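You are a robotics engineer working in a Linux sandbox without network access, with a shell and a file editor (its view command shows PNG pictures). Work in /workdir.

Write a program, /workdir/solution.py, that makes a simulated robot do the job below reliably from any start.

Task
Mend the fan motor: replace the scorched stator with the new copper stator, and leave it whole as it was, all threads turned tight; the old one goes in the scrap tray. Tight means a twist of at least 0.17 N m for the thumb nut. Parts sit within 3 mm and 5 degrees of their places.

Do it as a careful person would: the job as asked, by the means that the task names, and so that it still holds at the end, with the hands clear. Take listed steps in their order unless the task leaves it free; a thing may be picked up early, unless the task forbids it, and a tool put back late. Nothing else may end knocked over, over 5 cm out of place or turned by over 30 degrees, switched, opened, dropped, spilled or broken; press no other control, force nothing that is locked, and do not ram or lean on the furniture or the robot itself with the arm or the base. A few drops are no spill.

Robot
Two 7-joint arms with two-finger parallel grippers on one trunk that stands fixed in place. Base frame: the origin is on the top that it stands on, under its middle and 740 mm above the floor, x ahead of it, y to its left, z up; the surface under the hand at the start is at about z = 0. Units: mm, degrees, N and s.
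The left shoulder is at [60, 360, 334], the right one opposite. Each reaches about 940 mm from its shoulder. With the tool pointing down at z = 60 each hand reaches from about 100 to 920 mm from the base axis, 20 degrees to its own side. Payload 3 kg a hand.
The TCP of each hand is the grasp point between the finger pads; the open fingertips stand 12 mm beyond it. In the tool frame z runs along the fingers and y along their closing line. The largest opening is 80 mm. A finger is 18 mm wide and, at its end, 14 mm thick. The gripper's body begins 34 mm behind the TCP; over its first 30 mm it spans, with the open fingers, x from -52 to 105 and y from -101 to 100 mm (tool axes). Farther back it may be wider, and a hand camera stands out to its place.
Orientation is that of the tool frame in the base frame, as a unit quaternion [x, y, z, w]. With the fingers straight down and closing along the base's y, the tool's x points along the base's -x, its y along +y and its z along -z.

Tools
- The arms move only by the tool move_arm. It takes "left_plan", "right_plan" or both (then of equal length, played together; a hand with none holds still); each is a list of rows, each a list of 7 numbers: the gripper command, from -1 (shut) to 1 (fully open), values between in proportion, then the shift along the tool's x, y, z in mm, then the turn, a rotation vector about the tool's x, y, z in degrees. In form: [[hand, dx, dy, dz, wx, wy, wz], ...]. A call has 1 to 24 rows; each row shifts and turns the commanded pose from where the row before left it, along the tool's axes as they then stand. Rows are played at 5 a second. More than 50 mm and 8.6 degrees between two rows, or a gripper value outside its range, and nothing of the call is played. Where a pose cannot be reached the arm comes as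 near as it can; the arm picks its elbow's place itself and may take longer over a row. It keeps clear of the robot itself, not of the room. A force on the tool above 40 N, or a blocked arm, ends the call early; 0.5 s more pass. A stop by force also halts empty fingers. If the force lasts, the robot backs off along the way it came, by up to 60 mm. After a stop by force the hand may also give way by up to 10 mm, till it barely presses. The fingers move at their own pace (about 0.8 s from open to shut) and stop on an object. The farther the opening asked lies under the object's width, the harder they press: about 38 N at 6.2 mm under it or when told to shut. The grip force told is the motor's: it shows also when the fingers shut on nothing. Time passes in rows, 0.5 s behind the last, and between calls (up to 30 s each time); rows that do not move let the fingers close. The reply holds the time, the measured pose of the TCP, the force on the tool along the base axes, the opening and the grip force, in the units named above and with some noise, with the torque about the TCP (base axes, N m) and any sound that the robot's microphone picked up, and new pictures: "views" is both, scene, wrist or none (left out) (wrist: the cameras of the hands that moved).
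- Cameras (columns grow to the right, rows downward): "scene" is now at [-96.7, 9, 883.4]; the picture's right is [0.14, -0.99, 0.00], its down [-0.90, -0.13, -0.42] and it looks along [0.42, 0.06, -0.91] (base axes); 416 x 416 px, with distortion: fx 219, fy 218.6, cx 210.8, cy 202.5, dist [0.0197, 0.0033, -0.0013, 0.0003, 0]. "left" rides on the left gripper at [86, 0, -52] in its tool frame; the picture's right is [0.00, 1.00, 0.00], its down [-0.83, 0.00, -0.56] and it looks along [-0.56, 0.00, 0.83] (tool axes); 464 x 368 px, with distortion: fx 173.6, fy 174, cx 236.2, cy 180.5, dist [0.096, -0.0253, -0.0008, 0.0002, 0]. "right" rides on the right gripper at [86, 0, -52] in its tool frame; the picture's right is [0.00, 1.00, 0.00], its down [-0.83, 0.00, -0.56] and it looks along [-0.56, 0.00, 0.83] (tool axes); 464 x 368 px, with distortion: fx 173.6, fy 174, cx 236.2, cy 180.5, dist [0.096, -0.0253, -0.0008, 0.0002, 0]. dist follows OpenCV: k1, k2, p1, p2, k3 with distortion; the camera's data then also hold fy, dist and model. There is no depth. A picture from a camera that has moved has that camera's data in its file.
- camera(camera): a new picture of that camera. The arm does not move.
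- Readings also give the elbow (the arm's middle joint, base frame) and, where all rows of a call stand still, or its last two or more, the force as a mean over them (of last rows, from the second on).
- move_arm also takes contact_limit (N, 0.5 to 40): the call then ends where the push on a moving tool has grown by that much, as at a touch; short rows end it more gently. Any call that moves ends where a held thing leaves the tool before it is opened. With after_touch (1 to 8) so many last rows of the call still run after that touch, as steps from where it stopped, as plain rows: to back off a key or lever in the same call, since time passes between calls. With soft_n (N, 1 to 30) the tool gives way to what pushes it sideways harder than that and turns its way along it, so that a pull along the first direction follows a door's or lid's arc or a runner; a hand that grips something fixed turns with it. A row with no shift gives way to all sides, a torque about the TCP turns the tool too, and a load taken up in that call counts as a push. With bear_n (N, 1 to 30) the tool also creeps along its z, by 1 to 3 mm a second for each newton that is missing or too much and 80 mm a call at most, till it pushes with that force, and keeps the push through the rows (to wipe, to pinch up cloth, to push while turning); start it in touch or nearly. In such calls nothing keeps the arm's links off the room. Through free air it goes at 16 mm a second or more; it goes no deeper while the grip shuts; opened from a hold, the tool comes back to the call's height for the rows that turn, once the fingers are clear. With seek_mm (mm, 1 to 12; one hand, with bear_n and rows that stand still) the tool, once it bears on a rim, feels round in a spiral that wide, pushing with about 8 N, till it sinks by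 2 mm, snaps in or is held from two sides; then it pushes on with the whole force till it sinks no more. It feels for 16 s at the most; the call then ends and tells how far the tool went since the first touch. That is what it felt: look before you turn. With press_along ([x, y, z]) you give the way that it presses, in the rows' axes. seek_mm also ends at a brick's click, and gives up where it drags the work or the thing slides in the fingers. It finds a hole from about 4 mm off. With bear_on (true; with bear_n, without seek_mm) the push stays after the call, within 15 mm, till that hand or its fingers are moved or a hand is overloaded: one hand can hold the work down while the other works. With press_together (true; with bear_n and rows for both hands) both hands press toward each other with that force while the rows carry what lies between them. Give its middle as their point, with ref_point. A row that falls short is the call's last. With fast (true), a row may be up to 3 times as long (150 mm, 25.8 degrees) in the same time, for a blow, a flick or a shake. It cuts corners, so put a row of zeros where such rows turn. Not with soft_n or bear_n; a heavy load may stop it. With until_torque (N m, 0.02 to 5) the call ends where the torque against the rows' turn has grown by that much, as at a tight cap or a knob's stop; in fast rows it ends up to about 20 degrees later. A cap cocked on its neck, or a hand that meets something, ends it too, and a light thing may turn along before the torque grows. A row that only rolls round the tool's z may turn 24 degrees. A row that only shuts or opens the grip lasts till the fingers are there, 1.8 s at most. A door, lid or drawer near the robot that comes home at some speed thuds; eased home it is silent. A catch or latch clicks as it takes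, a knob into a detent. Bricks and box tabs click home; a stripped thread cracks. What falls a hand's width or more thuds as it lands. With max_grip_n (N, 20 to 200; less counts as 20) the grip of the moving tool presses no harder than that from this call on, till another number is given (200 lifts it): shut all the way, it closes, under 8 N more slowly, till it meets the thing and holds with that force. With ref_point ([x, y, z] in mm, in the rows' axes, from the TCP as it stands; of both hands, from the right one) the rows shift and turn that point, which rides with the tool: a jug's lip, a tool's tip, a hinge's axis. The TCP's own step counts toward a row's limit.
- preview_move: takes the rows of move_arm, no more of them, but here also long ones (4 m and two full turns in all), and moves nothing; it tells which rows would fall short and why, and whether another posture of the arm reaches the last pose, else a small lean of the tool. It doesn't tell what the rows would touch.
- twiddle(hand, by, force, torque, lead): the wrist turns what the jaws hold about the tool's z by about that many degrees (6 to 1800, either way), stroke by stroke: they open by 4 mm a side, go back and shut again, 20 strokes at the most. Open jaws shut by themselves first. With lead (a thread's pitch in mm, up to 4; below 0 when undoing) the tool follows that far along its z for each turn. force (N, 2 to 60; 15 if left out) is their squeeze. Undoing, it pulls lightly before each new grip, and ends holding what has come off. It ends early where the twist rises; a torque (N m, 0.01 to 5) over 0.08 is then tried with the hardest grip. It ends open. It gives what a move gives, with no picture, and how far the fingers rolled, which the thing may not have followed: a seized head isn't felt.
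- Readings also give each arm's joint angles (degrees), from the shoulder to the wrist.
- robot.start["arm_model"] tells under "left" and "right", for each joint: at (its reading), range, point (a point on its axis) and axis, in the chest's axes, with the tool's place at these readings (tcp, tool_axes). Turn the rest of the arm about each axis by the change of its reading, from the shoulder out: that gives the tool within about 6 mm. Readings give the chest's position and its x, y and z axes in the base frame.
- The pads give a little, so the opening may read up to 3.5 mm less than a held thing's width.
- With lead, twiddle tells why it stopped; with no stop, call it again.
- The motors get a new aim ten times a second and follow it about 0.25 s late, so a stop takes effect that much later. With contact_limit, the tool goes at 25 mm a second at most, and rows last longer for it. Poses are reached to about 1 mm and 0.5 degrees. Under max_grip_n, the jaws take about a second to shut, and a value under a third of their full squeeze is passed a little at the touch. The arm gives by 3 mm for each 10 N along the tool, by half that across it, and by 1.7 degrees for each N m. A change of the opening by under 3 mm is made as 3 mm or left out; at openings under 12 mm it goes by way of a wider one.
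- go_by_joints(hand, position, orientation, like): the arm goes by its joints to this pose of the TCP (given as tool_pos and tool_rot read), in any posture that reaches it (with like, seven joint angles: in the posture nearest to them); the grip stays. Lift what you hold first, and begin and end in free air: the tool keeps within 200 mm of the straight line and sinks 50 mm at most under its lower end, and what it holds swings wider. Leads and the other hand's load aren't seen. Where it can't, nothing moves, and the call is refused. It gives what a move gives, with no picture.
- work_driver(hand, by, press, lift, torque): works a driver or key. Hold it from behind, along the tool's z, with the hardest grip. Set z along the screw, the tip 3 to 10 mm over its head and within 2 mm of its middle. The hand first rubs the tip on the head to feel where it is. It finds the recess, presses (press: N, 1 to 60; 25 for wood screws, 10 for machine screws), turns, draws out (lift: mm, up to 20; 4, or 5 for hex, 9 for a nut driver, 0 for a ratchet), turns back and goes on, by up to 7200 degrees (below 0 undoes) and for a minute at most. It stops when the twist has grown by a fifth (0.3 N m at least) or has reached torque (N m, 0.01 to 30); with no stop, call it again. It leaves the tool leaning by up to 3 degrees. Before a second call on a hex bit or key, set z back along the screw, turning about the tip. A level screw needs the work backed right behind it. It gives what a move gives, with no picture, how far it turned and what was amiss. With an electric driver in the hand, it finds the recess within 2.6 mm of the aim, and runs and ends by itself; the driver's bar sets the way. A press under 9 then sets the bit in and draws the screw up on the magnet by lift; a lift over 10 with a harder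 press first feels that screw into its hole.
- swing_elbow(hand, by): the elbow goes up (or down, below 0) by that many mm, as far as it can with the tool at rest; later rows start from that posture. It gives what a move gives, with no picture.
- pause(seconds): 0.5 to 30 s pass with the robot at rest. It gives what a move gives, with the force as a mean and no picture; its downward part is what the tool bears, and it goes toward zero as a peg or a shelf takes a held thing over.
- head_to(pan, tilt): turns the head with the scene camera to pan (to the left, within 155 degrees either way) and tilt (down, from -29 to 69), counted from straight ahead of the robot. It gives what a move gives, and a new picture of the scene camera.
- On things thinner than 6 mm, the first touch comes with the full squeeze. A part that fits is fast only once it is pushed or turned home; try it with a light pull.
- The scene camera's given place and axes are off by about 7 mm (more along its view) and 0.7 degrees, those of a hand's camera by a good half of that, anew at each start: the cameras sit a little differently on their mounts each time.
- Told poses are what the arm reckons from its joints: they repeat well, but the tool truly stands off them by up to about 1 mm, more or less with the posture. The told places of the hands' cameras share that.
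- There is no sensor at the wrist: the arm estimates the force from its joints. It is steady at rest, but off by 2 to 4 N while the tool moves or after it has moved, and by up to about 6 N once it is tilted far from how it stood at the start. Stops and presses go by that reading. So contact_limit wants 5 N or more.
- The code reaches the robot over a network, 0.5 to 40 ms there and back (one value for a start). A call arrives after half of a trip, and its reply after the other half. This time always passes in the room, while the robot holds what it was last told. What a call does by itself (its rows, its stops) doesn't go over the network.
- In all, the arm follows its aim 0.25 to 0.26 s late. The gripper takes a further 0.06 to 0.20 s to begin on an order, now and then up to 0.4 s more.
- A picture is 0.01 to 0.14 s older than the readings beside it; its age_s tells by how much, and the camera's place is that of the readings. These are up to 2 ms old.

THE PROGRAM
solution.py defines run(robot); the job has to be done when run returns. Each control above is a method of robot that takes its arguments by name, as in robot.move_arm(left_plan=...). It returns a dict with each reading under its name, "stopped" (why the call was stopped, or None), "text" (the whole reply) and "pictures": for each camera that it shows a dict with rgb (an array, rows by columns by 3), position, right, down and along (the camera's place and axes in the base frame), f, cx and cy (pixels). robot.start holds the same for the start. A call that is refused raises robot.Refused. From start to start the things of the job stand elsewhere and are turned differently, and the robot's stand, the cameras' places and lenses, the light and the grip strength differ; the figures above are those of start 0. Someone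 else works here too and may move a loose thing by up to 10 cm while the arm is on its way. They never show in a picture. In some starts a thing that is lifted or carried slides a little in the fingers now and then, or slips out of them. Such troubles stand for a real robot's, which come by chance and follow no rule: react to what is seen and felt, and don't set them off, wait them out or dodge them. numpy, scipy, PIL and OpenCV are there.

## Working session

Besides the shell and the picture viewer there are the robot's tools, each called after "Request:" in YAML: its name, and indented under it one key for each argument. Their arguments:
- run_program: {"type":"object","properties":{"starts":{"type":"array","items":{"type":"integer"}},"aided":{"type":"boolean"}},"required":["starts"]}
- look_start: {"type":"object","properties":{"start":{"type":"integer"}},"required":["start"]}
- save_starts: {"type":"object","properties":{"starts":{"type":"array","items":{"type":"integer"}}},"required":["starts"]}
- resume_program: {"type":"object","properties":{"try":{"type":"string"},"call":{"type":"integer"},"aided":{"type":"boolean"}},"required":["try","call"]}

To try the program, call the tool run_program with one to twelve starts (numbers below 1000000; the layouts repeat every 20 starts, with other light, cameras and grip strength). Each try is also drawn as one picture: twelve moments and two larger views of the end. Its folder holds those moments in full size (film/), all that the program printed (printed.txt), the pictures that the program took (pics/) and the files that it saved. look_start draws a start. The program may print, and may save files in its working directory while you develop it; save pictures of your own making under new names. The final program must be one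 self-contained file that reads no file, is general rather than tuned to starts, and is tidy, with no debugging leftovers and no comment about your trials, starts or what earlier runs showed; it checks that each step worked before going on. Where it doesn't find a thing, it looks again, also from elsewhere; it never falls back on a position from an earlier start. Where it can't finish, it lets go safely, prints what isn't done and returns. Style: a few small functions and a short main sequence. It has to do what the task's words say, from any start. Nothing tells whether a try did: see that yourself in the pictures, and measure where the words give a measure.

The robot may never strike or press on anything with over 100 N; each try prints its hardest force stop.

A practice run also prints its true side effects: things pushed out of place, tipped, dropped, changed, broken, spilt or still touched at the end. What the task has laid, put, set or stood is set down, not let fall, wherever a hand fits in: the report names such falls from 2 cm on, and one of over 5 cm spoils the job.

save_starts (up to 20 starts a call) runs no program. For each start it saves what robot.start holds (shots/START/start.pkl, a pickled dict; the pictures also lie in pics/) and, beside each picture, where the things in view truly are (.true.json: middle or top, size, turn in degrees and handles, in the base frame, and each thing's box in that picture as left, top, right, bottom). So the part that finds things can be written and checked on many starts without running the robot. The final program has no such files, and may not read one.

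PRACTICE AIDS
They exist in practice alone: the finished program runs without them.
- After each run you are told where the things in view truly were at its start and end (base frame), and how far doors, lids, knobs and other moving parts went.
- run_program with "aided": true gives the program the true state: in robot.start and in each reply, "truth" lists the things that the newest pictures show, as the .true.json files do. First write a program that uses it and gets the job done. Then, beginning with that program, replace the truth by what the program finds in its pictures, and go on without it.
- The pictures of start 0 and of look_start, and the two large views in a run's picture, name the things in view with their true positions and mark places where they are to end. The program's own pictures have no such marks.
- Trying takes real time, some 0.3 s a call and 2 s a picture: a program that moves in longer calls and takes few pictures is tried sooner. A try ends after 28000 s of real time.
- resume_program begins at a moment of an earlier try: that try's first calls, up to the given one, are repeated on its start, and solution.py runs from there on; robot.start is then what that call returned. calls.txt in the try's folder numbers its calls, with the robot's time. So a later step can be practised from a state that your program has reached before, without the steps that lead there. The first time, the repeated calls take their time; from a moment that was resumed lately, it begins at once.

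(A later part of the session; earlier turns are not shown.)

```bash
cd /workdir && cat src/b_vision.py
```

```text
# ------------------------------------------------------------------ seeing

Sighting = namedtuple("Sighting", "view points pixels normals weights")
STANDING = (20, 20, 0.7, 0.01, 0.01, 20)  # how far a thing on the table may be off: shifts, then turns
LOOSE = (20, 20, 6, 1, 1, 20)
SEATED = (0.5, 0.5, 0.5, 0.5, 0.5, 0.5)
MOUNT = (3, 3, 6, 0.5, 0.5, 0.5)
FIXED = (1e-4,) * 6
CELL = 4.0
TABLE = np.moveaxis(np.mgrid[-80:720:CELL, -700:700:CELL, :1], 0, -1)[:, :, 0]
# The least and the most hue, saturation and brightness, with the table taken as a grey of brightness 1.
COLOURS = {"blue": ((190, 0.17, 0.3), (225, 1, 2)), "brass": ((36, 0.33, 0.3), (60, 1, 4)),
           "copper": ((5, 0.17, 0.3), (27, 1, 4)), "tan": ((27, 0.28, 0.7), (44, 0.65, 4)),
           "red": ((-15, 0.4, 0.5), (5, 1, 4)), "grey": ((-60, 0, 0), (300, 0.25, 9)),
           "cream": ((25, 0.06, 0.85), (75, 0.25, 9)), "black": ((-60, 0, 0), (300, 1, 0.5))}


def cells(points):
    index = np.round((points[..., :2] - TABLE[0, 0, :2]) / CELL).astype(int)
    return tuple(np.moveaxis(np.clip(index, 0, np.subtract(TABLE.shape[:2], 1)), -1, 0))


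def relief(clouds):
    """How high clouds of points reach over each of the table's cells."""
    points, heights = np.vstack(clouds), np.zeros(TABLE.shape[:2], np.float32)
    np.maximum.at(heights, cells(points), points[:, 2])
    return heights


def sample(image, pixels, how=cv2.INTER_LINEAR):
    flat = pixels.reshape(-1, 2).astype(np.float32)
    values = cv2.remap(image, np.resize(flat, (len(flat) // 1024 + 1, 1024, 2)), None, how)
    return values.reshape(-1, *image.shape[2:])[:len(flat)].reshape(*pixels.shape[:-1], *image.shape[2:])


class View:
    """A picture with its camera; mount is how the camera truly sits, seen from where it is said to be."""

    def __init__(self, picture, mount=np.eye(4)):
        self.rgb = cv2.GaussianBlur(picture["rgb"].astype(np.float32), (0, 0), 0.6)
        self.told = rigid(picture["position"], np.c_[picture["right"], picture["down"], picture["along"]])
        self.mount = mount
        self.focal = np.array([picture["f"], picture.get("fy", picture["f"])])
        self.middle = np.array([picture["cx"], picture["cy"]])
        self.dist = picture.get("dist", np.zeros(5))
        self.free = np.pad(np.ones(np.subtract(self.rgb.shape[:2], 8), np.uint8), 4)
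        self.depth = np.full(self.free.shape, 1e5, np.float32)
        r, g, b = np.moveaxis(self.rgb, 2, 0)
        tones = np.dstack([(r + g + b) / 3, r - b, (r + b) / 2 - g])
        level = cv2.GaussianBlur(tones[..., 0], (0, 0), 4)[..., None] + 25
        self.du, self.dv = (cv2.Scharr(tones, -1, k, 1 - k) / 32 / level for k in (1, 0))
        uu, vv, uv = (self.du ** 2).sum(2), (self.dv ** 2).sum(2), (self.du * self.dv).sum(2)
        faint = max(0.015 ** 2, 4 * np.median(uu + vv))
        self.grain = np.dstack([uu - vv, 2 * uv]) / (uu + vv + faint)[..., None]

    @property
    def eye(self):
        return (self.told @ self.mount)[:3, 3]

    def project(self, points, mount_step=np.zeros(6)):
        seen = apply(inv(self.told @ self.mount @ nudge(mount_step)), points)
        x, y = np.moveaxis(seen[..., :2] / np.maximum(seen[..., 2:], 1.0), -1, 0)
        k1, k2, p1, p2, k3 = self.dist
        rr = np.minimum(x * x + y * y, 3.0)
        scale = 1 + rr * (k1 + rr * (k2 + rr * k3))
        u = x * scale + 2 * p1 * x * y + p2 * (rr + 2 * x * x)
        v = y * scale + 2 * p2 * x * y + p1 * (rr + 2 * y * y)
        return np.clip(np.stack([u, v], -1) * self.focal + self.middle, -9999, 9999)

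    def hide(self, shape, pose, margin=2):
        for prism in (prism for prism in shape if prism.sort != "hole"):
            rim = outline(prism, 5.0)[0]
            corners = np.vstack([np.c_[rim, np.full(len(rim), z)] for z in (prism.z0, prism.z1)])
            hull = cv2.convexHull(np.round(self.project(apply(pose, corners))).astype(np.int32))
            cv2.fillConvexPoly(self.free, hull, 0)
            cv2.polylines(self.free, [hull], True, 0, 2 * margin + 1)

    def hide_thing(self, thing, margin=2):
        for member in thing.members():
            self.hide(member.kind.shape, member.pose, margin)

    def spots(self, points):
        return tuple(np.clip(np.round(self.project(points)[:, ::-1]).astype(int), 0, np.subtract(self.free.shape, 1)).T)

    def in_sight(self, points):
        return norm(points - self.eye, axis=-1) < self.depth[self.spots(points)] + 6

    def account_for(self, things):
        """Notes what the known things hide, and masks their edges."""
        points = np.vstack([thing.skin(1.2) for thing in things])
        np.minimum.at(self.depth, self.spots(points), norm(points - self.eye, axis=1))
        self.depth = cv2.erode(self.depth, np.ones((3, 3))) * self.free
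        for thing in things:
            self.free[self.spots(apply(thing.pose, self.expect(thing, thing.pose, 1.0)[0]))] = 0
        self.free = cv2.erode(self.free, np.ones((3, 3)))

    @cached_property
    def colours(self):
        """Hue, saturation and brightness of each pixel, with the table taken as a grey of brightness 1."""
        table = self.spots(TABLE[norm(TABLE - (260, 0, 0), axis=-1) < 330])
        bare = self.rgb[table][self.free[table] > 0]
        colours = cv2.cvtColor(self.rgb / (np.median(bare, axis=0) if len(bare) else np.float32(100)), cv2.COLOR_RGB2HSV)
        colours[..., 0] = wrap(colours[..., 0] - 120) + 120
        return colours

    def coloured(self, name):
        return cv2.inRange(self.colours, *np.float64(COLOURS[name])) // 255

    def from_above(self, mask, height):
        """Which of the table's cells show a mask of the picture, at a height over the table."""
        return sample(np.uint8(mask & self.free), self.project(TABLE + (0, 0, height)), cv2.INTER_NEAREST)

    def pixel_size(self, pose):
        return norm(self.eye - pose[:3, 3]) / self.focal[0]

    def expect(self, thing, pose, spacing):
        """A thing's edge points (in its own frame), their pixels, and the edges' normals in the picture."""
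        points, ways = thing.seen_edges(apply(inv(pose), self.eye), max(2.0, spacing * self.pixel_size(pose)))
        points, ways = (lines[self.in_sight(apply(pose, points))] for lines in (points, ways))
        pixels = self.project(apply(pose, points))
        along = self.project(apply(pose, points + 0.1 * ways)) - pixels
        return points, pixels, along[:, ::-1] * (1, -1) / np.maximum(norm(along, axis=1, keepdims=True), 1e-9)

    def agreement(self, pixels, normals):
        """From 0 to 1: how well the picture has edges that run as expected."""
        doubled = np.c_[normals[:, 0] ** 2 - normals[:, 1] ** 2, 2 * normals[:, 0] * normals[:, 1]]
        free = sample(self.free, pixels, cv2.INTER_NEAREST)
        total = ((sample(self.grain, pixels) * doubled).sum(-1) * free).sum(-1)
        return total / np.maximum(free.sum(-1), max(0.4 * len(normals), 1))

    def fit(self, thing, pose):
        return self.agreement(*self.expect(thing, pose, 2.0)[1:])

    def sighting(self, thing, pose, reach):
        """For each edge point, the best edge in the picture within reach pixels."""
        points, pixels, normals = self.expect(thing, pose, 2.0)
        steps = np.arange(-reach - 0.5, reach + 0.6, 0.5)
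        line = pixels[:, None] + steps[:, None] * normals[:, None]
        slopes = [sample(slope, line, cv2.INTER_CUBIC) for slope in (self.du, self.dv)]
        strength = norm(slopes[0] * normals[:, None, :1] + slopes[1] * normals[:, None, 1:], axis=-1)
        peak = (strength[:, 1:-1] >= strength[:, :-2]) & (strength[:, 1:-1] > strength[:, 2:])
        best = 1 + (peak * np.sqrt(strength[:, 1:-1]) * np.exp(-0.5 * (steps[1:-1] / reach) ** 2)).argmax(1)
        before, top, after = (strength[np.arange(len(best)), best + k] for k in (-1, 0, 1))
        shift = steps[best] + np.clip(0.25 * (after - before) / np.maximum(2 * top - before - after, 1e-9), -1, 1)
        weights = peak.any(1) * top ** 2 / (top ** 2 + 0.04 ** 2) * sample(self.free, pixels, cv2.INTER_NEAREST)
        return Sighting(self, points, pixels + shift[:, None] * normals, normals, weights * 40 / max(weights.sum(), 40))


def solve(sightings, pose, pivot, slack, mount_slack=FIXED, tolerance=0.4):
    """The pose, moved about a pivot, and the step of the camera's mount that explain the sightings best."""
    def moved(steps):
        return pivot @ nudge(steps[:6]) @ inv(pivot) @ pose

    def misses(steps):
        return np.concatenate([((s.view.project(apply(moved(steps), s.points), steps[6:]) - s.pixels)
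                                * s.normals).sum(1) for s in sightings])

    steps, prior = np.zeros(12), (0.4 / np.r_[slack, mount_slack]) ** 2
    miss = misses(steps)
    slope = np.array([misses(0.01 * unit) - miss for unit in np.eye(12)]).T / 0.01
    for width in tolerance * np.array([30, 10, 3, 1.5, 1, 1, 1]):
        weights = np.concatenate([s.weights for s in sightings]) / (1 + (miss / width) ** 2)
        weighed = slope.T * weights
        steps = steps - np.linalg.solve(weighed @ slope + np.diag(prior), weighed @ miss + prior * steps)
        miss = misses(steps)
    return moved(steps), steps[6:]


def refine(views, thing, start, slack=STANDING, pivot=None):
    """The pose near start at which a thing's edges fit the pictures, and how well they fit."""
    pivot, pose = frame(*start[:3, 3]) if pivot is None else pivot, start
    if not thing.kind.period and abs(start[2, 2]) > 0.95:
        slack = (*slack[:5], 0.01)
    for reach in (3.0, 2.0, 1.2):
        pose = solve([view.sighting(thing, pose, reach) for view in views], start, pivot, slack, FIXED, 0.3 * reach)[0]
    return pose, np.mean([view.fit(thing, pose) for view in views])


def search(view, thing, guess, reach, spread):
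    """The pose that fits best within reach (along x, y and z) of the guess and a spread of yaw to either side."""
    step = 1.5 * view.pixel_size(guess)
    shifts = step * np.mgrid[tuple(slice(-int(far / step), int(far / step) + 1) for far in reach)].reshape(3, -1).T
    yaw_step = np.degrees(1.5 * step / thing.radius)
    count, best = int(spread / yaw_step + 0.5), (-1.0, guess)
    for yaw in yaw_step * np.arange(-count, count + 1):
        pose = spun(guess, yaw)
        points, _, normals = view.expect(thing, pose, 4.0)
        scores = view.agreement(view.project(apply(pose, points) + shifts[:, None]), normals)
        if scores.max() > best[0]:
            best = scores.max(), frame(*shifts[scores.argmax()]) @ pose
    return best[1]


def kernel(radius):
    return cv2.getStructuringElement(cv2.MORPH_ELLIPSE, (2 * int(radius / CELL + 0.5) + 1,) * 2)


def patches(view, thing, top):
    """The middles of the patches that have a thing's colour and about its size."""
    mask = view.from_above(view.coloured(thing.kind.colour), 20.0 if thing.kind is BASE else top / 2)
    mask = cv2.morphologyEx(mask, cv2.MORPH_CLOSE, kernel(min(0.4 * thing.radius, 25)))
    _, _, stats, middles = cv2.connectedComponentsWithStats(mask)
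    share = stats[:, cv2.CC_STAT_AREA] * CELL ** 2 / thing.radius ** 2
    return [TABLE[0, 0] + (CELL * row, CELL * column, 0)
            for (column, row), size in zip(middles[1:], share[1:]) if 0.12 < size < 9]


def detect(view, thing, near):
    """The likeliest pose in which a picture shows a thing standing on the table by itself, if there is one."""
    rest = thing.grounded(frame(yaw=-90, roll=thing.kind.tilts[0]))
    reach, spread = 8 + min(0.6 * thing.radius, 70), 40 if thing.kind is LEAFLET else thing.kind.period / 2
    vivid, best = view.from_above(view.colours[..., 1] > 0.3, 10), (0.22, None)
    middles = patches(view, thing, apply(rest, skin(thing.kind.shape))[:, 2].max())
    for middle in sorted(middles, key=lambda middle: norm(middle[:2] - near))[:6]:
        pose, fit = refine([view], thing, search(view, thing, frame(*middle) @ rest, (reach, reach, 0), spread))
        around = np.abs(norm(TABLE[..., :2] - pose[:2, 3], axis=-1) - thing.radius - 25) < 12
        merit = fit - vivid[around].sum() / max(around.sum(), 1) - max(norm(pose[:2, 3] - near) - 150, 0) / 1200
        best = max(best, (merit, pose), key=lambda entry: entry[0])
    return best[1]


# ------------------------------------------------------------------ seeing a part that lies anyhow

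CHANCE = np.random.default_rng(0)
FLAT, ANYHOW = np.array([1, 1, 0.05, 0, 0, 1]), np.ones(6)  # the shifts and turns that a pose is free to make


@lru_cache(maxsize=None)
def aspects(shape):
    """Directions all round a shape, and for each the points and ways of 64 of the edges that are seen from there."""
    z = np.linspace(-0.993, 0.993, 150)
    sides = np.c_[np.sqrt(1 - z * z) * np.cos(2.4 * np.arange(150)), np.sqrt(1 - z * z) * np.sin(2.4 * np.arange(150)), z]
    seen = [np.hstack(Thing("", Kind(shape, None, 0)).seen_edges(middle_of(shape) + 200 * side, 2.0)) for side in sides]
    lines = np.array([lines[CHANCE.permutation(np.linspace(0, len(lines) - 1, 64).astype(int))] for lines in seen])
    return sides, lines[..., :3], lines[..., 3:]


def traces(view, kind, blur):
    """A picture's unexplained edges, blurred and weighed by their nearness to a part's colour, and its depth."""
    reach = 29 if kind is STATOR else 5
    weights = view.free * (0.3 + 0.7 * cv2.dilate(view.coloured(kind.colour), np.ones((reach, reach))))
    return np.dstack([cv2.GaussianBlur(view.grain * np.float32(weights[..., None]), (0, 0), blur), view.depth])


def likeness(views, fields, shape, poses, count):
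    """For each of many poses, how well so many of a shape's edges agree with the traces in the pictures."""
    (sides, points, ways), total, seen = aspects(shape), 0, 0
    for view, field in zip(views, fields):
        eyes = np.einsum("nij,ni->nj", poses[:, :3, :3], view.eye - poses[:, :3, 3]) - middle_of(shape)
        side = (eyes @ sides.T).argmax(1)
        placed = apply(poses, points[side, :count])
        pixels = view.project(placed)
        du, dv = np.moveaxis(view.project(apply(poses, points[side, :count] + ways[side, :count])) - pixels, -1, 0)
        cos, sin, depth = np.moveaxis(sample(field, pixels, cv2.INTER_NEAREST), -1, 0)
        in_sight = norm(placed - view.eye, axis=-1) < depth + 6
        total += (in_sight * (cos * (dv * dv - du * du) - sin * 2 * du * dv) / (du * du + dv * dv + 1e-9)).sum(1)
        seen += in_sight.sum(1)
    return total / np.maximum(seen, 0.7 * count * len(views))


def tumbles(kind, heights, near, spread, anyhow, count=8000):
    """Poses in which a part may have come down on the heights: at one of its tilts, or anyhow."""
    lowest = np.cos(np.radians(min(180, kind.tilts[-1] + 25)))
    tilts = np.degrees(np.arccos(CHANCE.uniform(lowest, 1, count))) if anyhow else CHANCE.choice(kind.tilts, count)
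    angles = np.c_[CHANCE.uniform(0, 360, count), tilts, anyhow * CHANCE.uniform(0, 360, count)]
    poses = rigid(np.c_[CHANCE.normal(near, spread, (count, 2)), np.zeros(count)],
                  Rotation.from_euler("ZXZ", angles, degrees=True).as_matrix()) @ frame(*-middle_of(kind.shape))
    points = apply(poses, CHANCE.choice(skin(kind.shape), 120))
    poses[:, 2, 3] += (heights[cells(points)] - points[..., 2]).max(1)
    return poses


def climb(views, kind, batches, freedom):
    """Takes the likeliest poses of each batch and improves them by small chance steps; returns the best."""
    fields = [traces(view, kind, 2.5) for view in views]
    poses = np.vstack([batch[np.argsort(-likeness(views, fields, kind.shape, batch, 20))[:100]] for batch in batches])
    lever = np.r_[1, 1, 1, [85 / norm(skin(kind.shape) - middle_of(kind.shape), axis=1).max()] * 3]
    for blur, stride in zip(np.geomspace(2.8, 0.6, 10), np.geomspace(4, 0.5, 10)):
        brood = 8 if len(poses) > 500 else 24
        steps = CHANCE.normal(0, stride, (len(poses) * brood, 6)) * CHANCE.random((len(poses) * brood, 1))
        steps[::brood] = 0
        poses = np.repeat(poses, brood, axis=0)
        pivots = rigid(apply(poses, middle_of(kind.shape)[None])[:, 0], np.tile(np.eye(3), (len(poses), 1, 1)))
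        poses = pivots @ nudge(steps * freedom * lever) @ inv(pivots) @ poses
        fields = [traces(view, kind, blur) for view in views]
        scores = likeness(views, fields, kind.shape, poses, 32 if brood == 8 else 64).reshape(-1, brood)
        best = np.argsort(-scores.max(1))[:int(0.6 * len(scores)) + 1]
        poses = poses[best * brood + scores.argmax(1)[best]]
    return poses[0]


def locate(views, part, heights, near, spread, seats):
    """A fallen part's likeliest host and pose, and how well that fits. Table and seats are believed more readily."""
    flat = climb(views, part.kind, (tumbles(part.kind, 0 * heights, near, spread, False) for _ in range(20)), FLAT)
    anyhow = climb(views, part.kind, (tumbles(part.kind, heights, near, 0.7 * spread, True) for _ in range(30)), ANYHOW)
    poses = [refine(views, part, anyhow, (3, 3, 3, 6, 6, 6))[0], refine(views, part, part.grounded(flat))[0],
             *(refine(views, part, host.pose @ seat, SEATED)[0] for host, seat in seats)]
    fits = likeness(views, [traces(view, part.kind, 0.6) for view in views], part.kind.shape, np.array(poses), 64)
    best = np.argmax(fits + [0, 0.04, *(0.08 for _ in seats)])
    return (*(seats[best - 2] if best > 1 else (None, poses[best])), fits[best])
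```

```bash
cd /workdir && cat src/c_hand.py && cat src/d_bench.py
```

```text
# ------------------------------------------------------------------ the hands

TURN_OVER = np.diag([-1.0, 1.0, -1.0, 1.0])  # from a hand's frame to the robot's tool frame, and back
PALM = (Prism(62, 202, 15, 34, 110), Prism(24, 70, 2, 44, 110, 40), Prism(76, 50, 3, 34, 80, -67))
WRIST = (disc(100, 110, 165), disc(240, 165, 260))
PALM_ROW = 318  # from this row on, a hand's picture shows its own body
NEAREST, FARTHEST = 295.0, 810.0  # where an upright hand works well, counted from its shoulder
ACROSS = 200.0  # and how near it may come to the other shoulder
ROLL = 145.0  # how far a wrist may roll to either side
LEAN = 62.0  # and how far a hand may lean
TOUCH = 7.0


def fingers(opening):
    half = round(opening / 2)
    return tuple(prism for side in (-1, 1) for prism in (Prism(18, 15, 1, -12, 6, 0, side * (half + 7.5)),
                                                         Prism(22, 28, 1, 6, 34, 0, side * (half + 19))))


def leans(stances):
    return np.abs(np.array(stances)[..., 4:]).max() > 12


def ground_gap(pose, opening):
    """How far a hand can sink till its fingers touch the table or its body comes close to it."""
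    return min(skin(shape, 9.0).dot(pose[2, :3]).min() + pose[2, 3] - margin
               for shape, margin in ((fingers(opening), 0), (PALM + WRIST, 5)))


class Hand:
    """One arm: where it is, what it holds, and its plain moves."""

    def __init__(self, robot, side):
        self.robot, self.side, self.sign = robot, side, 1 if side == "left" else -1
        self.shoulder = np.array([60.0, 360.0 * self.sign])
        self.mount, self.calibrated, self.barred = np.eye(4), False, []
        self.riders, self.hold, self.seen = [], None, None
        self.read(robot.start)
        self.aim, self.jaws = self.stance, 80.0

    def read(self, reply):
        self.joints, self.opening = reply[self.side + "_joint angles"], reply[self.side + "_opening"]
        self.torque = reply[self.side + "_wrist_torque"][2]
        axes = Rotation.from_quat(reply[self.side + "_tool_rot"]).as_matrix()
        self.pose = rigid(reply[self.side + "_tool_pos"], axes) @ TURN_OVER
        self.stance = as_stance(self.pose, self.bearing(self.pose[:3, 3]) + self.sign * self.joints[6])
        return reply

    def bearing(self, place):
        return np.degrees(np.arctan2(place[1] - self.shoulder[1], place[0] - self.shoulder[0]))

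    def easy_yaw(self, place):
        """The yaw at which the wrist is in the middle of its range."""
        return self.bearing(place) - 45 * self.sign

    def ease(self, places):
        """How far places lie inside the hand's working range (below 0: outside)."""
        distance = norm(places[..., :2] - self.shoulder, axis=-1)
        across = norm(places[..., :2] - self.shoulder * (1, -1), axis=-1)
        return np.min([distance - NEAREST, FARTHEST - distance, across - ACROSS], axis=0)

    def may_rise(self, stance):
        """Whether the hand is far enough from the other arm's shoulder to be level with it."""
        return norm(stance[:2] - self.shoulder * (1, -1)) > ACROSS + 90

    def doubt(self, stances):
        """How much stances are like those that the arm has failed to reach."""
        return sum(np.exp(-norm((stances - other) / (60, 60, 300, 30, 15, 15), axis=-1) ** 2) for other in self.barred)

    def reaches(self, stance):
        """Whether the arm can turn to a stance's yaw, and then lean into it from above."""
        poses = [frame(*stance) @ TURN_OVER for stance in (self.aim, np.r_[stance[:2], self.aim[2], stance[3], 0, 0],
                                                          raised(stance, 60), stance)]
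        plan = [[self.jaws / 40 - 1, *as_step(inv(before) @ after).tolist()] for before, after in zip(poses, poses[1:])]
        return "fall short" not in self.robot.preview_move(**{self.side + "_plan": plan})["text"]

    def skin(self, opening, stances):
        """Points all over the hand and its load; also over its wrist, if it leans in any of the stances."""
        held = [apply(part.local, skin(part.kind.shape)) for part in self.riders]
        return np.vstack([skin(PALM + WRIST * int(leans(stances)), 9.0), skin(fingers(opening), 5.0), *held])

    def play(self, rows, aim, **options):
        """Plays rows that end at aim, and makes sure that what was held is still there."""
        plan = [[self.jaws / 40 - 1, *map(float, row)] for row in rows]
        reply = self.read(self.robot.move_arm(**{self.side + "_plan": plan}, **options))
        if reply["stopped"] or "bear_n" in options or np.abs(self.stance - aim).max() > 5:
            self.aim = self.stance
        else:  # the arm sticks a little about its aim, so a reading in free air counts only in part
            self.aim = aim + 0.25 * (self.stance - aim) * bool(self.jaws or self.riders)
        for part in self.riders:
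            if self.jaws == 0 and self.opening < self.hold.width - 4.5:
                part.lose()
                self.grip(min(self.hold.width + 16.0, 80.0))
                self.go(raised(self.aim, 35), step=12.0)
                raise Setback(f"the {part.name} slipped out of the fingers")
        return reply

    def go(self, *stances, step=45.0, **options):
        """Goes straight from stance to stance; tells whether a touch or twist that was asked for ended it."""
        path = [self.aim]
        for stance in stances:
            change = stance - path[-1]
            only_rolls = norm(change[:3]) < 3 and np.abs(change[4:]).max() < 1
            count = int(max(norm(change[:3]) / step, norm(change[3:]) / (24 if only_rolls else 8))) + 1
            path += list(np.linspace(path[-1], stance, count + 1)[1:])
        poses = [frame(*stance) @ TURN_OVER for stance in path]
        rows = [as_step(inv(before) @ after) for before, after in zip(poses, poses[1:])]
        for first in range(0, len(rows), 24):
            stopped = self.play(rows[first:first + 24], path[min(first + 24, len(rows))], **options)["stopped"]
            if stopped and ("contact_limit" in options or "until_torque" in options):
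                return True
            if stopped:
                raise Setback(f"the {self.side} hand was stopped: {stopped}")
        if np.abs(self.stance - path[-1]).max() > 5 and "bear_n" not in options:
            self.barred.append(path[-1])
            raise Setback(f"the {self.side} hand fell short of {path[-1].round()}")
        return False

    def feel(self, stance, step=2.0):
        """Goes gently towards a stance; tells whether something is in the way, felt twice over."""
        return all(self.go(stance, step=step, contact_limit=TOUCH) for _ in range(2))

    def grip(self, opening, **options):
        if opening != self.jaws:
            self.jaws = opening
            self.play([np.zeros(6)], self.aim, **options)

    def view(self):
        """A new picture of the hand's camera, with the hand's own parts masked."""
        view = View(self.play([np.zeros(6)], self.aim, views="wrist")["pictures"][self.side], self.mount)
        view.free[PALM_ROW:] = 0
        view.hide(fingers(self.opening), self.pose, 1)
        return view

    def plain_posture(self, stance):
        """The joint angles for an upright stance with the elbow straight above the forearm."""
        out, up = norm(stance[:2] - self.shoulder) - 88, stance[2] - 127
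        upper, fore, span = 326.6, 392.8, np.clip(np.hypot(out, up), 213, 715)
        lean = np.degrees(np.arctan2(out, up) - np.arccos((upper ** 2 + span ** 2 - fore ** 2) / (2 * upper * span)))
        bend = np.degrees(np.arccos((span ** 2 - upper ** 2 - fore ** 2) / (2 * upper * fore)))
        bearing = self.bearing(stance)
        return np.array([-self.sign * bearing, lean - 14.6, 0, bend + 26.7, 0, 167.9 - lean - bend,
                         self.sign * (stance[3] - bearing)])

    @property
    def twist(self):
        """How far the arm is from its plain posture; far from it, the force readings are poor."""
        return max(abs(self.joints[2]), abs(self.joints[4]))

    def swing(self, stance):
        """Goes to a stance high in free air; by the joints and into the plain posture, if there is a way."""
        orientation = Rotation.from_matrix((frame(*stance) @ TURN_OVER)[:3, :3]).as_quat().tolist()
        try:
            self.read(self.robot.go_by_joints(hand=self.side, position=stance[:3].tolist(), orientation=orientation,
                                              like=self.plain_posture(stance).tolist()))
            self.aim = self.stance
        except self.robot.Refused:
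            self.go(stance)


# ------------------------------------------------------------------ the bench: what is where, and the ways round it

MIDDLE = np.array([270.0, 0.0])
MAST = (disc(116, 0, 55), Prism(152, 60, 8, 0, 110), Prism(112, 52, 15, 0, 900, -46))  # it turns with the head
SHOULDERS = (disc(196, 0, 900, 60, 360), disc(196, 0, 900, 60, -360))
TALL = 450.0  # a hand cannot pass over what is taller, and is parked when it is higher
CRUISE = 150.0  # at this height an empty hand passes over all the parts
HEAD_POSES = ((0, 65), (35, 62), (-35, 62))
SEEN = 0.33  # the least agreement of edges at which a thing counts as seen


class Bench:
    def __init__(self, robot):
        self.robot, self.hands = robot, [Hand(robot, "right"), Hand(robot, "left")]
        self.leaflet, self.tray = Thing("leaflet", LEAFLET), Thing("scrap tray", TRAY)
        self.motor, self.block = Thing("motor", BASE), Thing("rotor block", BLOCK)
        self.new = Thing("new stator", STATOR)
        self.old = Thing("scorched stator", SCORCHED, self.motor, frame(z=27))
        self.rotor = Thing("rotor", ROTOR, self.motor, frame(z=18))
        self.collar = Thing("collar", COLLAR, self.rotor, frame(z=59))
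        self.bracket = Thing("bracket", BRACKET, self.motor, frame(z=58.3))
        self.nuts = [Thing("thumb nut", NUT, self.motor, frame(x, 0, NUT_SEAT)) for x in STUDS]
        self.parts = [self.new, self.old, self.rotor, self.collar, self.bracket, *self.nuts]
        self.things = [self.leaflet, self.tray, self.motor, self.block, *self.parts]
        self.clutter, self.pan, self.pushed = np.zeros(TABLE.shape[:2], np.float32), 0, {}

    @property
    def hand(self):
        """The hand that does the work at the motor."""
        return self.hands[0]

    def other(self, hand):
        return self.hands[hand is self.hand]

    def hand_for(self, place):
        return self.hands[int(self.hand.ease(place) < min(0, self.hands[1].ease(place)))]

    def seats(self, part):
        """The hosts, and the places on them, into which a part fits."""
        return {ROTOR.shape: [(self.motor, frame(z=18)), (self.block, frame(z=2))],
                COLLAR.shape: [(self.rotor, frame(z=z)) for z in range(59, 102, 3)],
                STATOR.shape: [(self.motor, frame(z=27))], BRACKET.shape: [(self.motor, frame(z=58.5))],
                NUT.shape: [(self.motor, frame(x, 0, z)) for x in STUDS for z in np.linspace(NUT_SEAT, NUT_FREE, 4)],
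                }.get(part.kind.shape, [])

    def standing(self, but=None):
        return [thing for thing in self.things if not (thing.host or thing.lost or thing is but)]

    def heights(self, margin=0, but=None):
        """How high things and the robot's own body reach over the table's cells, each widened by a margin."""
        groups = [(np.maximum(relief([thing.skin() for thing in self.standing(but) if thing is not self.motor]),
                              self.clutter), margin),
                  (relief([self.motor.skin()]) * (but is not self.motor), 0.6 * margin),
                  (relief([apply(frame(yaw=self.pan), skin(MAST)), skin(SHOULDERS)]), max(margin - 12, 0))]
        return np.max([cv2.dilate(heights, kernel(width)) for heights, width in groups], axis=0)

    def view(self, hand, thing):
        """A hand's picture in which all that may stand before a thing is masked."""
        view = hand.view()
        for other in self.standing(thing) + hand.riders:
            if other is not thing and norm(other.pose[:2, 3] - view.eye[:2]) < norm(thing.pose[:2, 3] - view.eye[:2]):
                view.hide_thing(other)
            elif other is not thing and other in hand.riders:
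                view.hide_thing(other)
        return view


def headroom(heights, points, stance):
    """How far a hand's points stay above the heights."""
    placed = apply(frame(*stance), points)
    return (placed[:, 2] - heights[cells(placed)]).min()


def least_height(heights, points, stance):
    """How high a hand must be over the place of a stance, and whether something too tall is in its way there."""
    placed = apply(frame(*stance), points)
    below = heights[cells(placed)]
    return stance[2] + 11 + (below * (below < TALL) - placed[:, 2]).max(), below.max() >= TALL


def clearances(bench, hand, stances, opening, but):
    """How much room a hand has to all sides at each of the stances."""
    points, room = hand.skin(opening, stances), np.zeros(len(stances))
    for margin in (1, 4, 8, 16, 24, 36):
        heights = bench.heights(margin, but)
        heights[heights < 1] = -5
        room[[headroom(heights, points, stance) > 0 for stance in stances]] = margin
    return room


def choose(bench, hand, poses, opening, but, costs=0):
    """Of the hand's poses that would do, the index and stance of the one with most room and least turning."""
    stances = np.array([as_stance(pose, hand.easy_yaw(pose[:3, 3])) for pose in poses])
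    rolls = np.array([abs(stance[3] - hand.easy_yaw(stance)) for stance in stances])
    room = clearances(bench, hand, stances, opening, but)
    merit = room - costs - 0.02 * np.abs(stances[:, 3] - hand.aim[3]) - 0.1 * np.maximum(rolls - 90, 0)
    merit[(room == 0) | (rolls > ROLL)] = -np.inf
    for _ in range(12 * np.isfinite(merit).any()):
        best = np.argmax(merit - 60 * hand.doubt(stances))
        if not leans(stances[best]) or hand.reaches(stances[best]):
            return best, stances[best]
        hand.barred.append(stances[best])
    raise Setback(f"the {hand.side} hand has no room at {stances[0, :2].round()}")


def ready(hand):
    return np.r_[MIDDLE, 400.0, hand.easy_yaw(MIDDLE), 0, 0]


def ways(start, goal, slant):
    """Straight and bent ways between two stances, in short steps, that turn the hand evenly, late or early."""
    middle, round_about = (start + goal)[:3] / 2, [90 * frame(yaw=slant + yaw)[:3, 0] for yaw in range(0, 360, 45)]
    places = [middle + (bend, 0, 0) for bend in (0, 70, 140)]
    if norm((goal - start)[:2]) > 50:
        places += [end[:3] + offset for end in (start, goal) for offset in round_about]
    for place in places:
        for share in (0.5, 0, 1) if np.abs(goal - start)[3:].max() > 20 else (0.5,):
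            corner = np.r_[place, start[3:] + share * (goal - start)[3:]]
            legs = [np.linspace(a, b, 2 + int(max(norm((b - a)[:2]) / 14, np.abs(b - a)[3:].max() / 7)))
                    for a, b in ((start, corner), (corner, goal))]
            yield np.vstack([legs[0], legs[1][1:]])


def travel(bench, hand, goal):
    """Goes to a stance, keeping as low as the things on the way allow."""
    if hand.aim[2] > TALL:
        hand.swing(ready(hand))
    heights, points = np.maximum(bench.heights(12), 10), hand.skin(hand.jaws or hand.opening, [hand.aim, goal])
    floor, options = max(min(hand.aim[2], goal[2]), 0 if hand.riders else CRUISE), []
    for way in ways(hand.aim, goal, as_stance(bench.motor.pose)[3]):
        least, blocked = np.array([least_height(heights, points, stance) for stance in way]).T
        way[:, 2] = maximum_filter1d(np.maximum(least, floor), 3)
        cramped = hand.ease(way).min() < min(hand.ease(way[[0, -1]]).min(), 0) - 5
        options.append((len(way) + (way[:, 2] - floor).sum() / 20 + 100 * cramped + 200 * blocked.sum(), way))
    way = min(options, key=lambda option: option[0])[1]
    hand.go(way[0], step=20.0)
    hand.go(*way[1:], goal, step=25.0)
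    if hand.twist > (55 if hand.riders else 25) and hand.may_rise(goal) and not leans(goal):
        hand.go(np.r_[goal[:2], max(way[-1, 2], 210.0), goal[3:]], step=35.0)
        hand.swing(hand.aim)
        hand.go(goal, step=35.0)


def stand_back(hand):
    """Swings a raised hand out to its own side, clear of the work and of the head's view."""
    place = np.array([360.0, 520.0 * hand.sign, 540.0])
    hand.swing(np.r_[place, hand.easy_yaw(place), 0, 0])


def park(bench, hand):
    if hand.aim[2] < TALL:
        travel(bench, hand, ready(hand))
        stand_back(hand)


def free_spot(bench, radius, hands):
    """A place on the table, with room all round, that the hands reach."""
    heights = bench.heights()
    low, high = (CELL * cv2.distanceTransform(np.uint8(heights < top), cv2.DIST_L2, 5) for top in (1, 45))
    ease = np.min([hand.ease(TABLE) for hand in hands], axis=0)
    merit = (3 * np.minimum(low - radius, 40) + 1.5 * np.minimum(high, 120)
             + np.minimum(6 * ease, np.minimum(ease / 2 + 20, 70))
             - 0.25 * norm(TABLE[..., :2] - bench.motor.pose[:2, 3], axis=-1))
    merit[(TABLE[..., 0] < 90) | (TABLE[..., 0] > 500)] = -np.inf
    return frame(*TABLE[np.unravel_index(merit.argmax(), merit.shape)])


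# ------------------------------------------------------------------ finding things

def head_view(bench, pan, tilt):
    bench.pan = pan
    return View(bench.robot.head_to(pan=pan, tilt=tilt)["pictures"]["scene"])


def face_away(bench):
    """Turns the head so that the plate at the mast's foot points away from the motor."""
    head_view(bench, -45 if bench.motor.pose[1, 3] > 0 else 45, 62)


def pick_out(view, thing, near, others=()):
    """Looks for a thing anywhere in a picture; tells whether it was seen."""
    for other in others:
        view.hide_thing(other, 0)
    pose = detect(view, thing, near)
    if pose is not None:
        thing.local = pose
    return pose is not None


def survey(bench):
    """Finds the things on the table with the head's camera, and notes what else stands there."""
    for hand in bench.hands:
        hand.go(np.r_[hand.aim[:2], max(hand.aim[2], 400.0), hand.aim[3:]])
        stand_back(hand)
    missing = bench.standing()
    for pan, tilt in HEAD_POSES:
        view = head_view(bench, pan, tilt)
        for thing in bench.standing():
            if thing in missing and pick_out(view, thing, MIDDLE):
                missing.remove(thing)
            if thing not in missing:
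                view.hide_thing(thing)
        if not missing:
            clutter = cv2.morphologyEx(view.from_above(view.colours[..., 1] > 0.35, 20.0), cv2.MORPH_OPEN, kernel(4))
            bench.clutter = np.float32(40) * clutter
            bench.hands.sort(key=lambda hand: -min(hand.ease(t.pose[:3, 3]) for t in (bench.motor, bench.block)))
            return face_away(bench)
    raise Setback("I do not see the " + " or the ".join(thing.name for thing in missing))


def spot(view, thing, slack=STANDING):
    """Looks for a thing where it was and then round there; tells whether it was seen."""
    found = []
    for reach, spread in ((6, 2), (40, 16)):
        guess = search(view, thing, thing.grounded(thing.pose), (reach, reach, 0), spread * bool(thing.kind.period))
        found.append(refine([view], thing, guess, slack))
        if found[-1][1] > 0.5 and norm((found[-1][0] - thing.pose)[:2, 3]) < 4:
            break
    pose, fit = max(found, key=lambda entry: entry[1])
    if fit > SEEN:
        thing.local = pose
    return fit > SEEN


def overlooks(bench, hand, place, wishes):
    """Those stances above a place (a roll from the easy yaw, and a shift in the hand's frame) that have room."""
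    stances = [as_stance(frame(*place, hand.easy_yaw(place) + roll) @ frame(*shift), hand.easy_yaw(place))
               for roll, *shift in wishes]
    room = clearances(bench, hand, stances, hand.opening, None)
    return [stance for stance, margin in zip(stances, room)
            if margin >= 8 and hand.ease(stance) > -30 and (stance[2] <= CRUISE + 10 or hand.may_rise(stance))]


def vantages(bench, hand, place, count):
    """Stances from which a hand's camera sees a place: one from right above, the others from all round."""
    wishes, chosen = list(product(range(-120, 121, 30), (-20, 50), (-60, 0, 60), (0,))), []
    stances = (overlooks(bench, hand, np.r_[place[:2], max(place[2] + 85, CRUISE)], wishes)
               or overlooks(bench, hand, np.r_[place[:2], CRUISE], wishes))
    eyes = np.array([(frame(*stance) @ frame(-86))[:2, 3] - place[:2] for stance in stances])
    for _ in range(min(count, len(stances))):
        apart = np.min([norm(eyes - eyes[k], axis=1) for k in chosen], axis=0) if chosen else 0
        chosen.append(np.argmax(apart - 0.7 * norm(eyes, axis=1) - 200 * hand.doubt(np.array(stances))))
    return sorted((stances[k] for k in set(chosen)), key=lambda stance: stance[3])


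def calibrate(bench, hand):
    """Learns how a hand's camera truly sits, from pictures of one thing taken from several sides."""
    wishes = ((-120, 0, 0, 50), (-60, 0, -50, 70), (0, 60, 0, 45), (60, 0, 50, 70), (120, 0, 0, 50))
    rounds = {thing: overlooks(bench, hand, np.r_[thing.middle[:2], max(thing.skin()[:, 2].max(), 90.0)], wishes)
              for thing in (bench.motor, bench.block, bench.tray)}
    thing, views, sightings = max(rounds, key=lambda thing: min(len(rounds[thing]), 4)), [], []
    for stance in rounds[thing]:
        travel(bench, hand, stance)
        view = bench.view(hand, thing)
        if spot(view, thing, LOOSE):
            views.append(view)
            sightings.append(view.sighting(thing, thing.pose, 1.2))
            thing.local = thing.grounded(frame(*as_stance(thing.pose)[:4]))
    if len(views) < 3:
        raise Setback(f"the {hand.side} hand's camera does not show the {thing.name} well")
    for _ in range(2):
        start = thing.grounded(thing.pose)
        thing.local, step = solve(sightings, start, frame(*start[:3, 3]), STANDING, MOUNT)
        hand.mount = hand.mount @ nudge(step)
        for view in views:
            view.mount = hand.mount
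        sightings = [view.sighting(thing, refine([view], thing, thing.pose, LOOSE)[0], 1.2) for view in views]
    hand.calibrated = True


def hunt(bench, hand, thing):
    """Looks for a big thing that is not where it was: from above with the hand, then with the head."""
    near, others = thing.pose[:2, 3], bench.standing(thing)
    for stance in vantages(bench, hand, np.r_[near, 90.0], 3):
        travel(bench, hand, stance)
        if pick_out(hand.view(), thing, near, others + hand.riders):
            return
    park(bench, hand)
    found = any(pick_out(head_view(bench, *pose), thing, near, others) for pose in HEAD_POSES)
    face_away(bench)
    if not found:
        raise Setback(f"I do not find the {thing.name}")


def look_at(bench, hand, thing):
    """Looks at a thing from where the hand is; tells whether it is still about where it was taken to be."""
    before = thing.pose
    if not spot(bench.view(hand, thing), thing):
        hand.feel(raised(hand.aim, 20), step=5.0)
        if thing in bench.parts:
            thing.lose()
            raise Setback(f"the {thing.name} is not where it was")
        hunt(bench, hand, thing)
        return False
    change = as_step(inv(before) @ thing.pose)
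    return norm(change[:3]) < 6 and norm(change[3:]) < 5


def inspect(bench, hand, thing, height=0.0):
    for stance in vantages(bench, hand, np.r_[thing.middle[:2], height], 1):
        travel(bench, hand, stance)
        look_at(bench, hand, thing)


def employ(bench, hand):
    """Gets the other hand out of the way; a hand that is new to the work first has a close look at its things."""
    park(bench, bench.other(hand))
    if not hand.calibrated:
        calibrate(bench, hand)
        for thing in (bench.motor, bench.block, bench.new, bench.tray):
            if thing in bench.standing() and bench.hand_for(thing.middle) is hand:
                inspect(bench, hand, thing, thing.skin()[:, 2].max() - 30)
    return hand


def look_round(bench, place):
    """Pictures of a place from several sides, with all that is known accounted for."""
    hand, views = employ(bench, bench.hand_for(place)), []
    for stance in vantages(bench, hand, place, 4):
        travel(bench, hand, stance)
        views.append(hand.view())
        views[-1].account_for(bench.standing())
    return views


def find(bench, part):
    """Looks for a lost part, first about its last place and then all over the table, and closely where it may be."""
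    last, sure = part.middle, SEEN if part.kind.colour == "grey" else 0.5
    places = sorted(product((110, 280, 450), range(-340, 341, 170), (20,)), key=lambda place: norm(last - place))
    for place in (last, *np.array(places, float)):
        views, fit = [], 0.0
        for spread in (70, 25):
            if not views or norm(part.middle - place) > 30:
                views += look_round(bench, part.middle if views else place)
            if len(views) > 1:
                near = (part.middle if fit else place)[:2]
                host, local, fit = locate(views, part, cv2.erode(bench.heights(), np.ones((2, 2))), near, spread,
                                          bench.seats(part))
                part.local = host.pose @ local if host else local
            if fit < sure - 0.08:
                break
        if fit > sure:
            part.lost = False
            return part.rest_on(host, local)
    part.local = frame(*last)
    raise Setback(f"I do not find the {part.name}")
```

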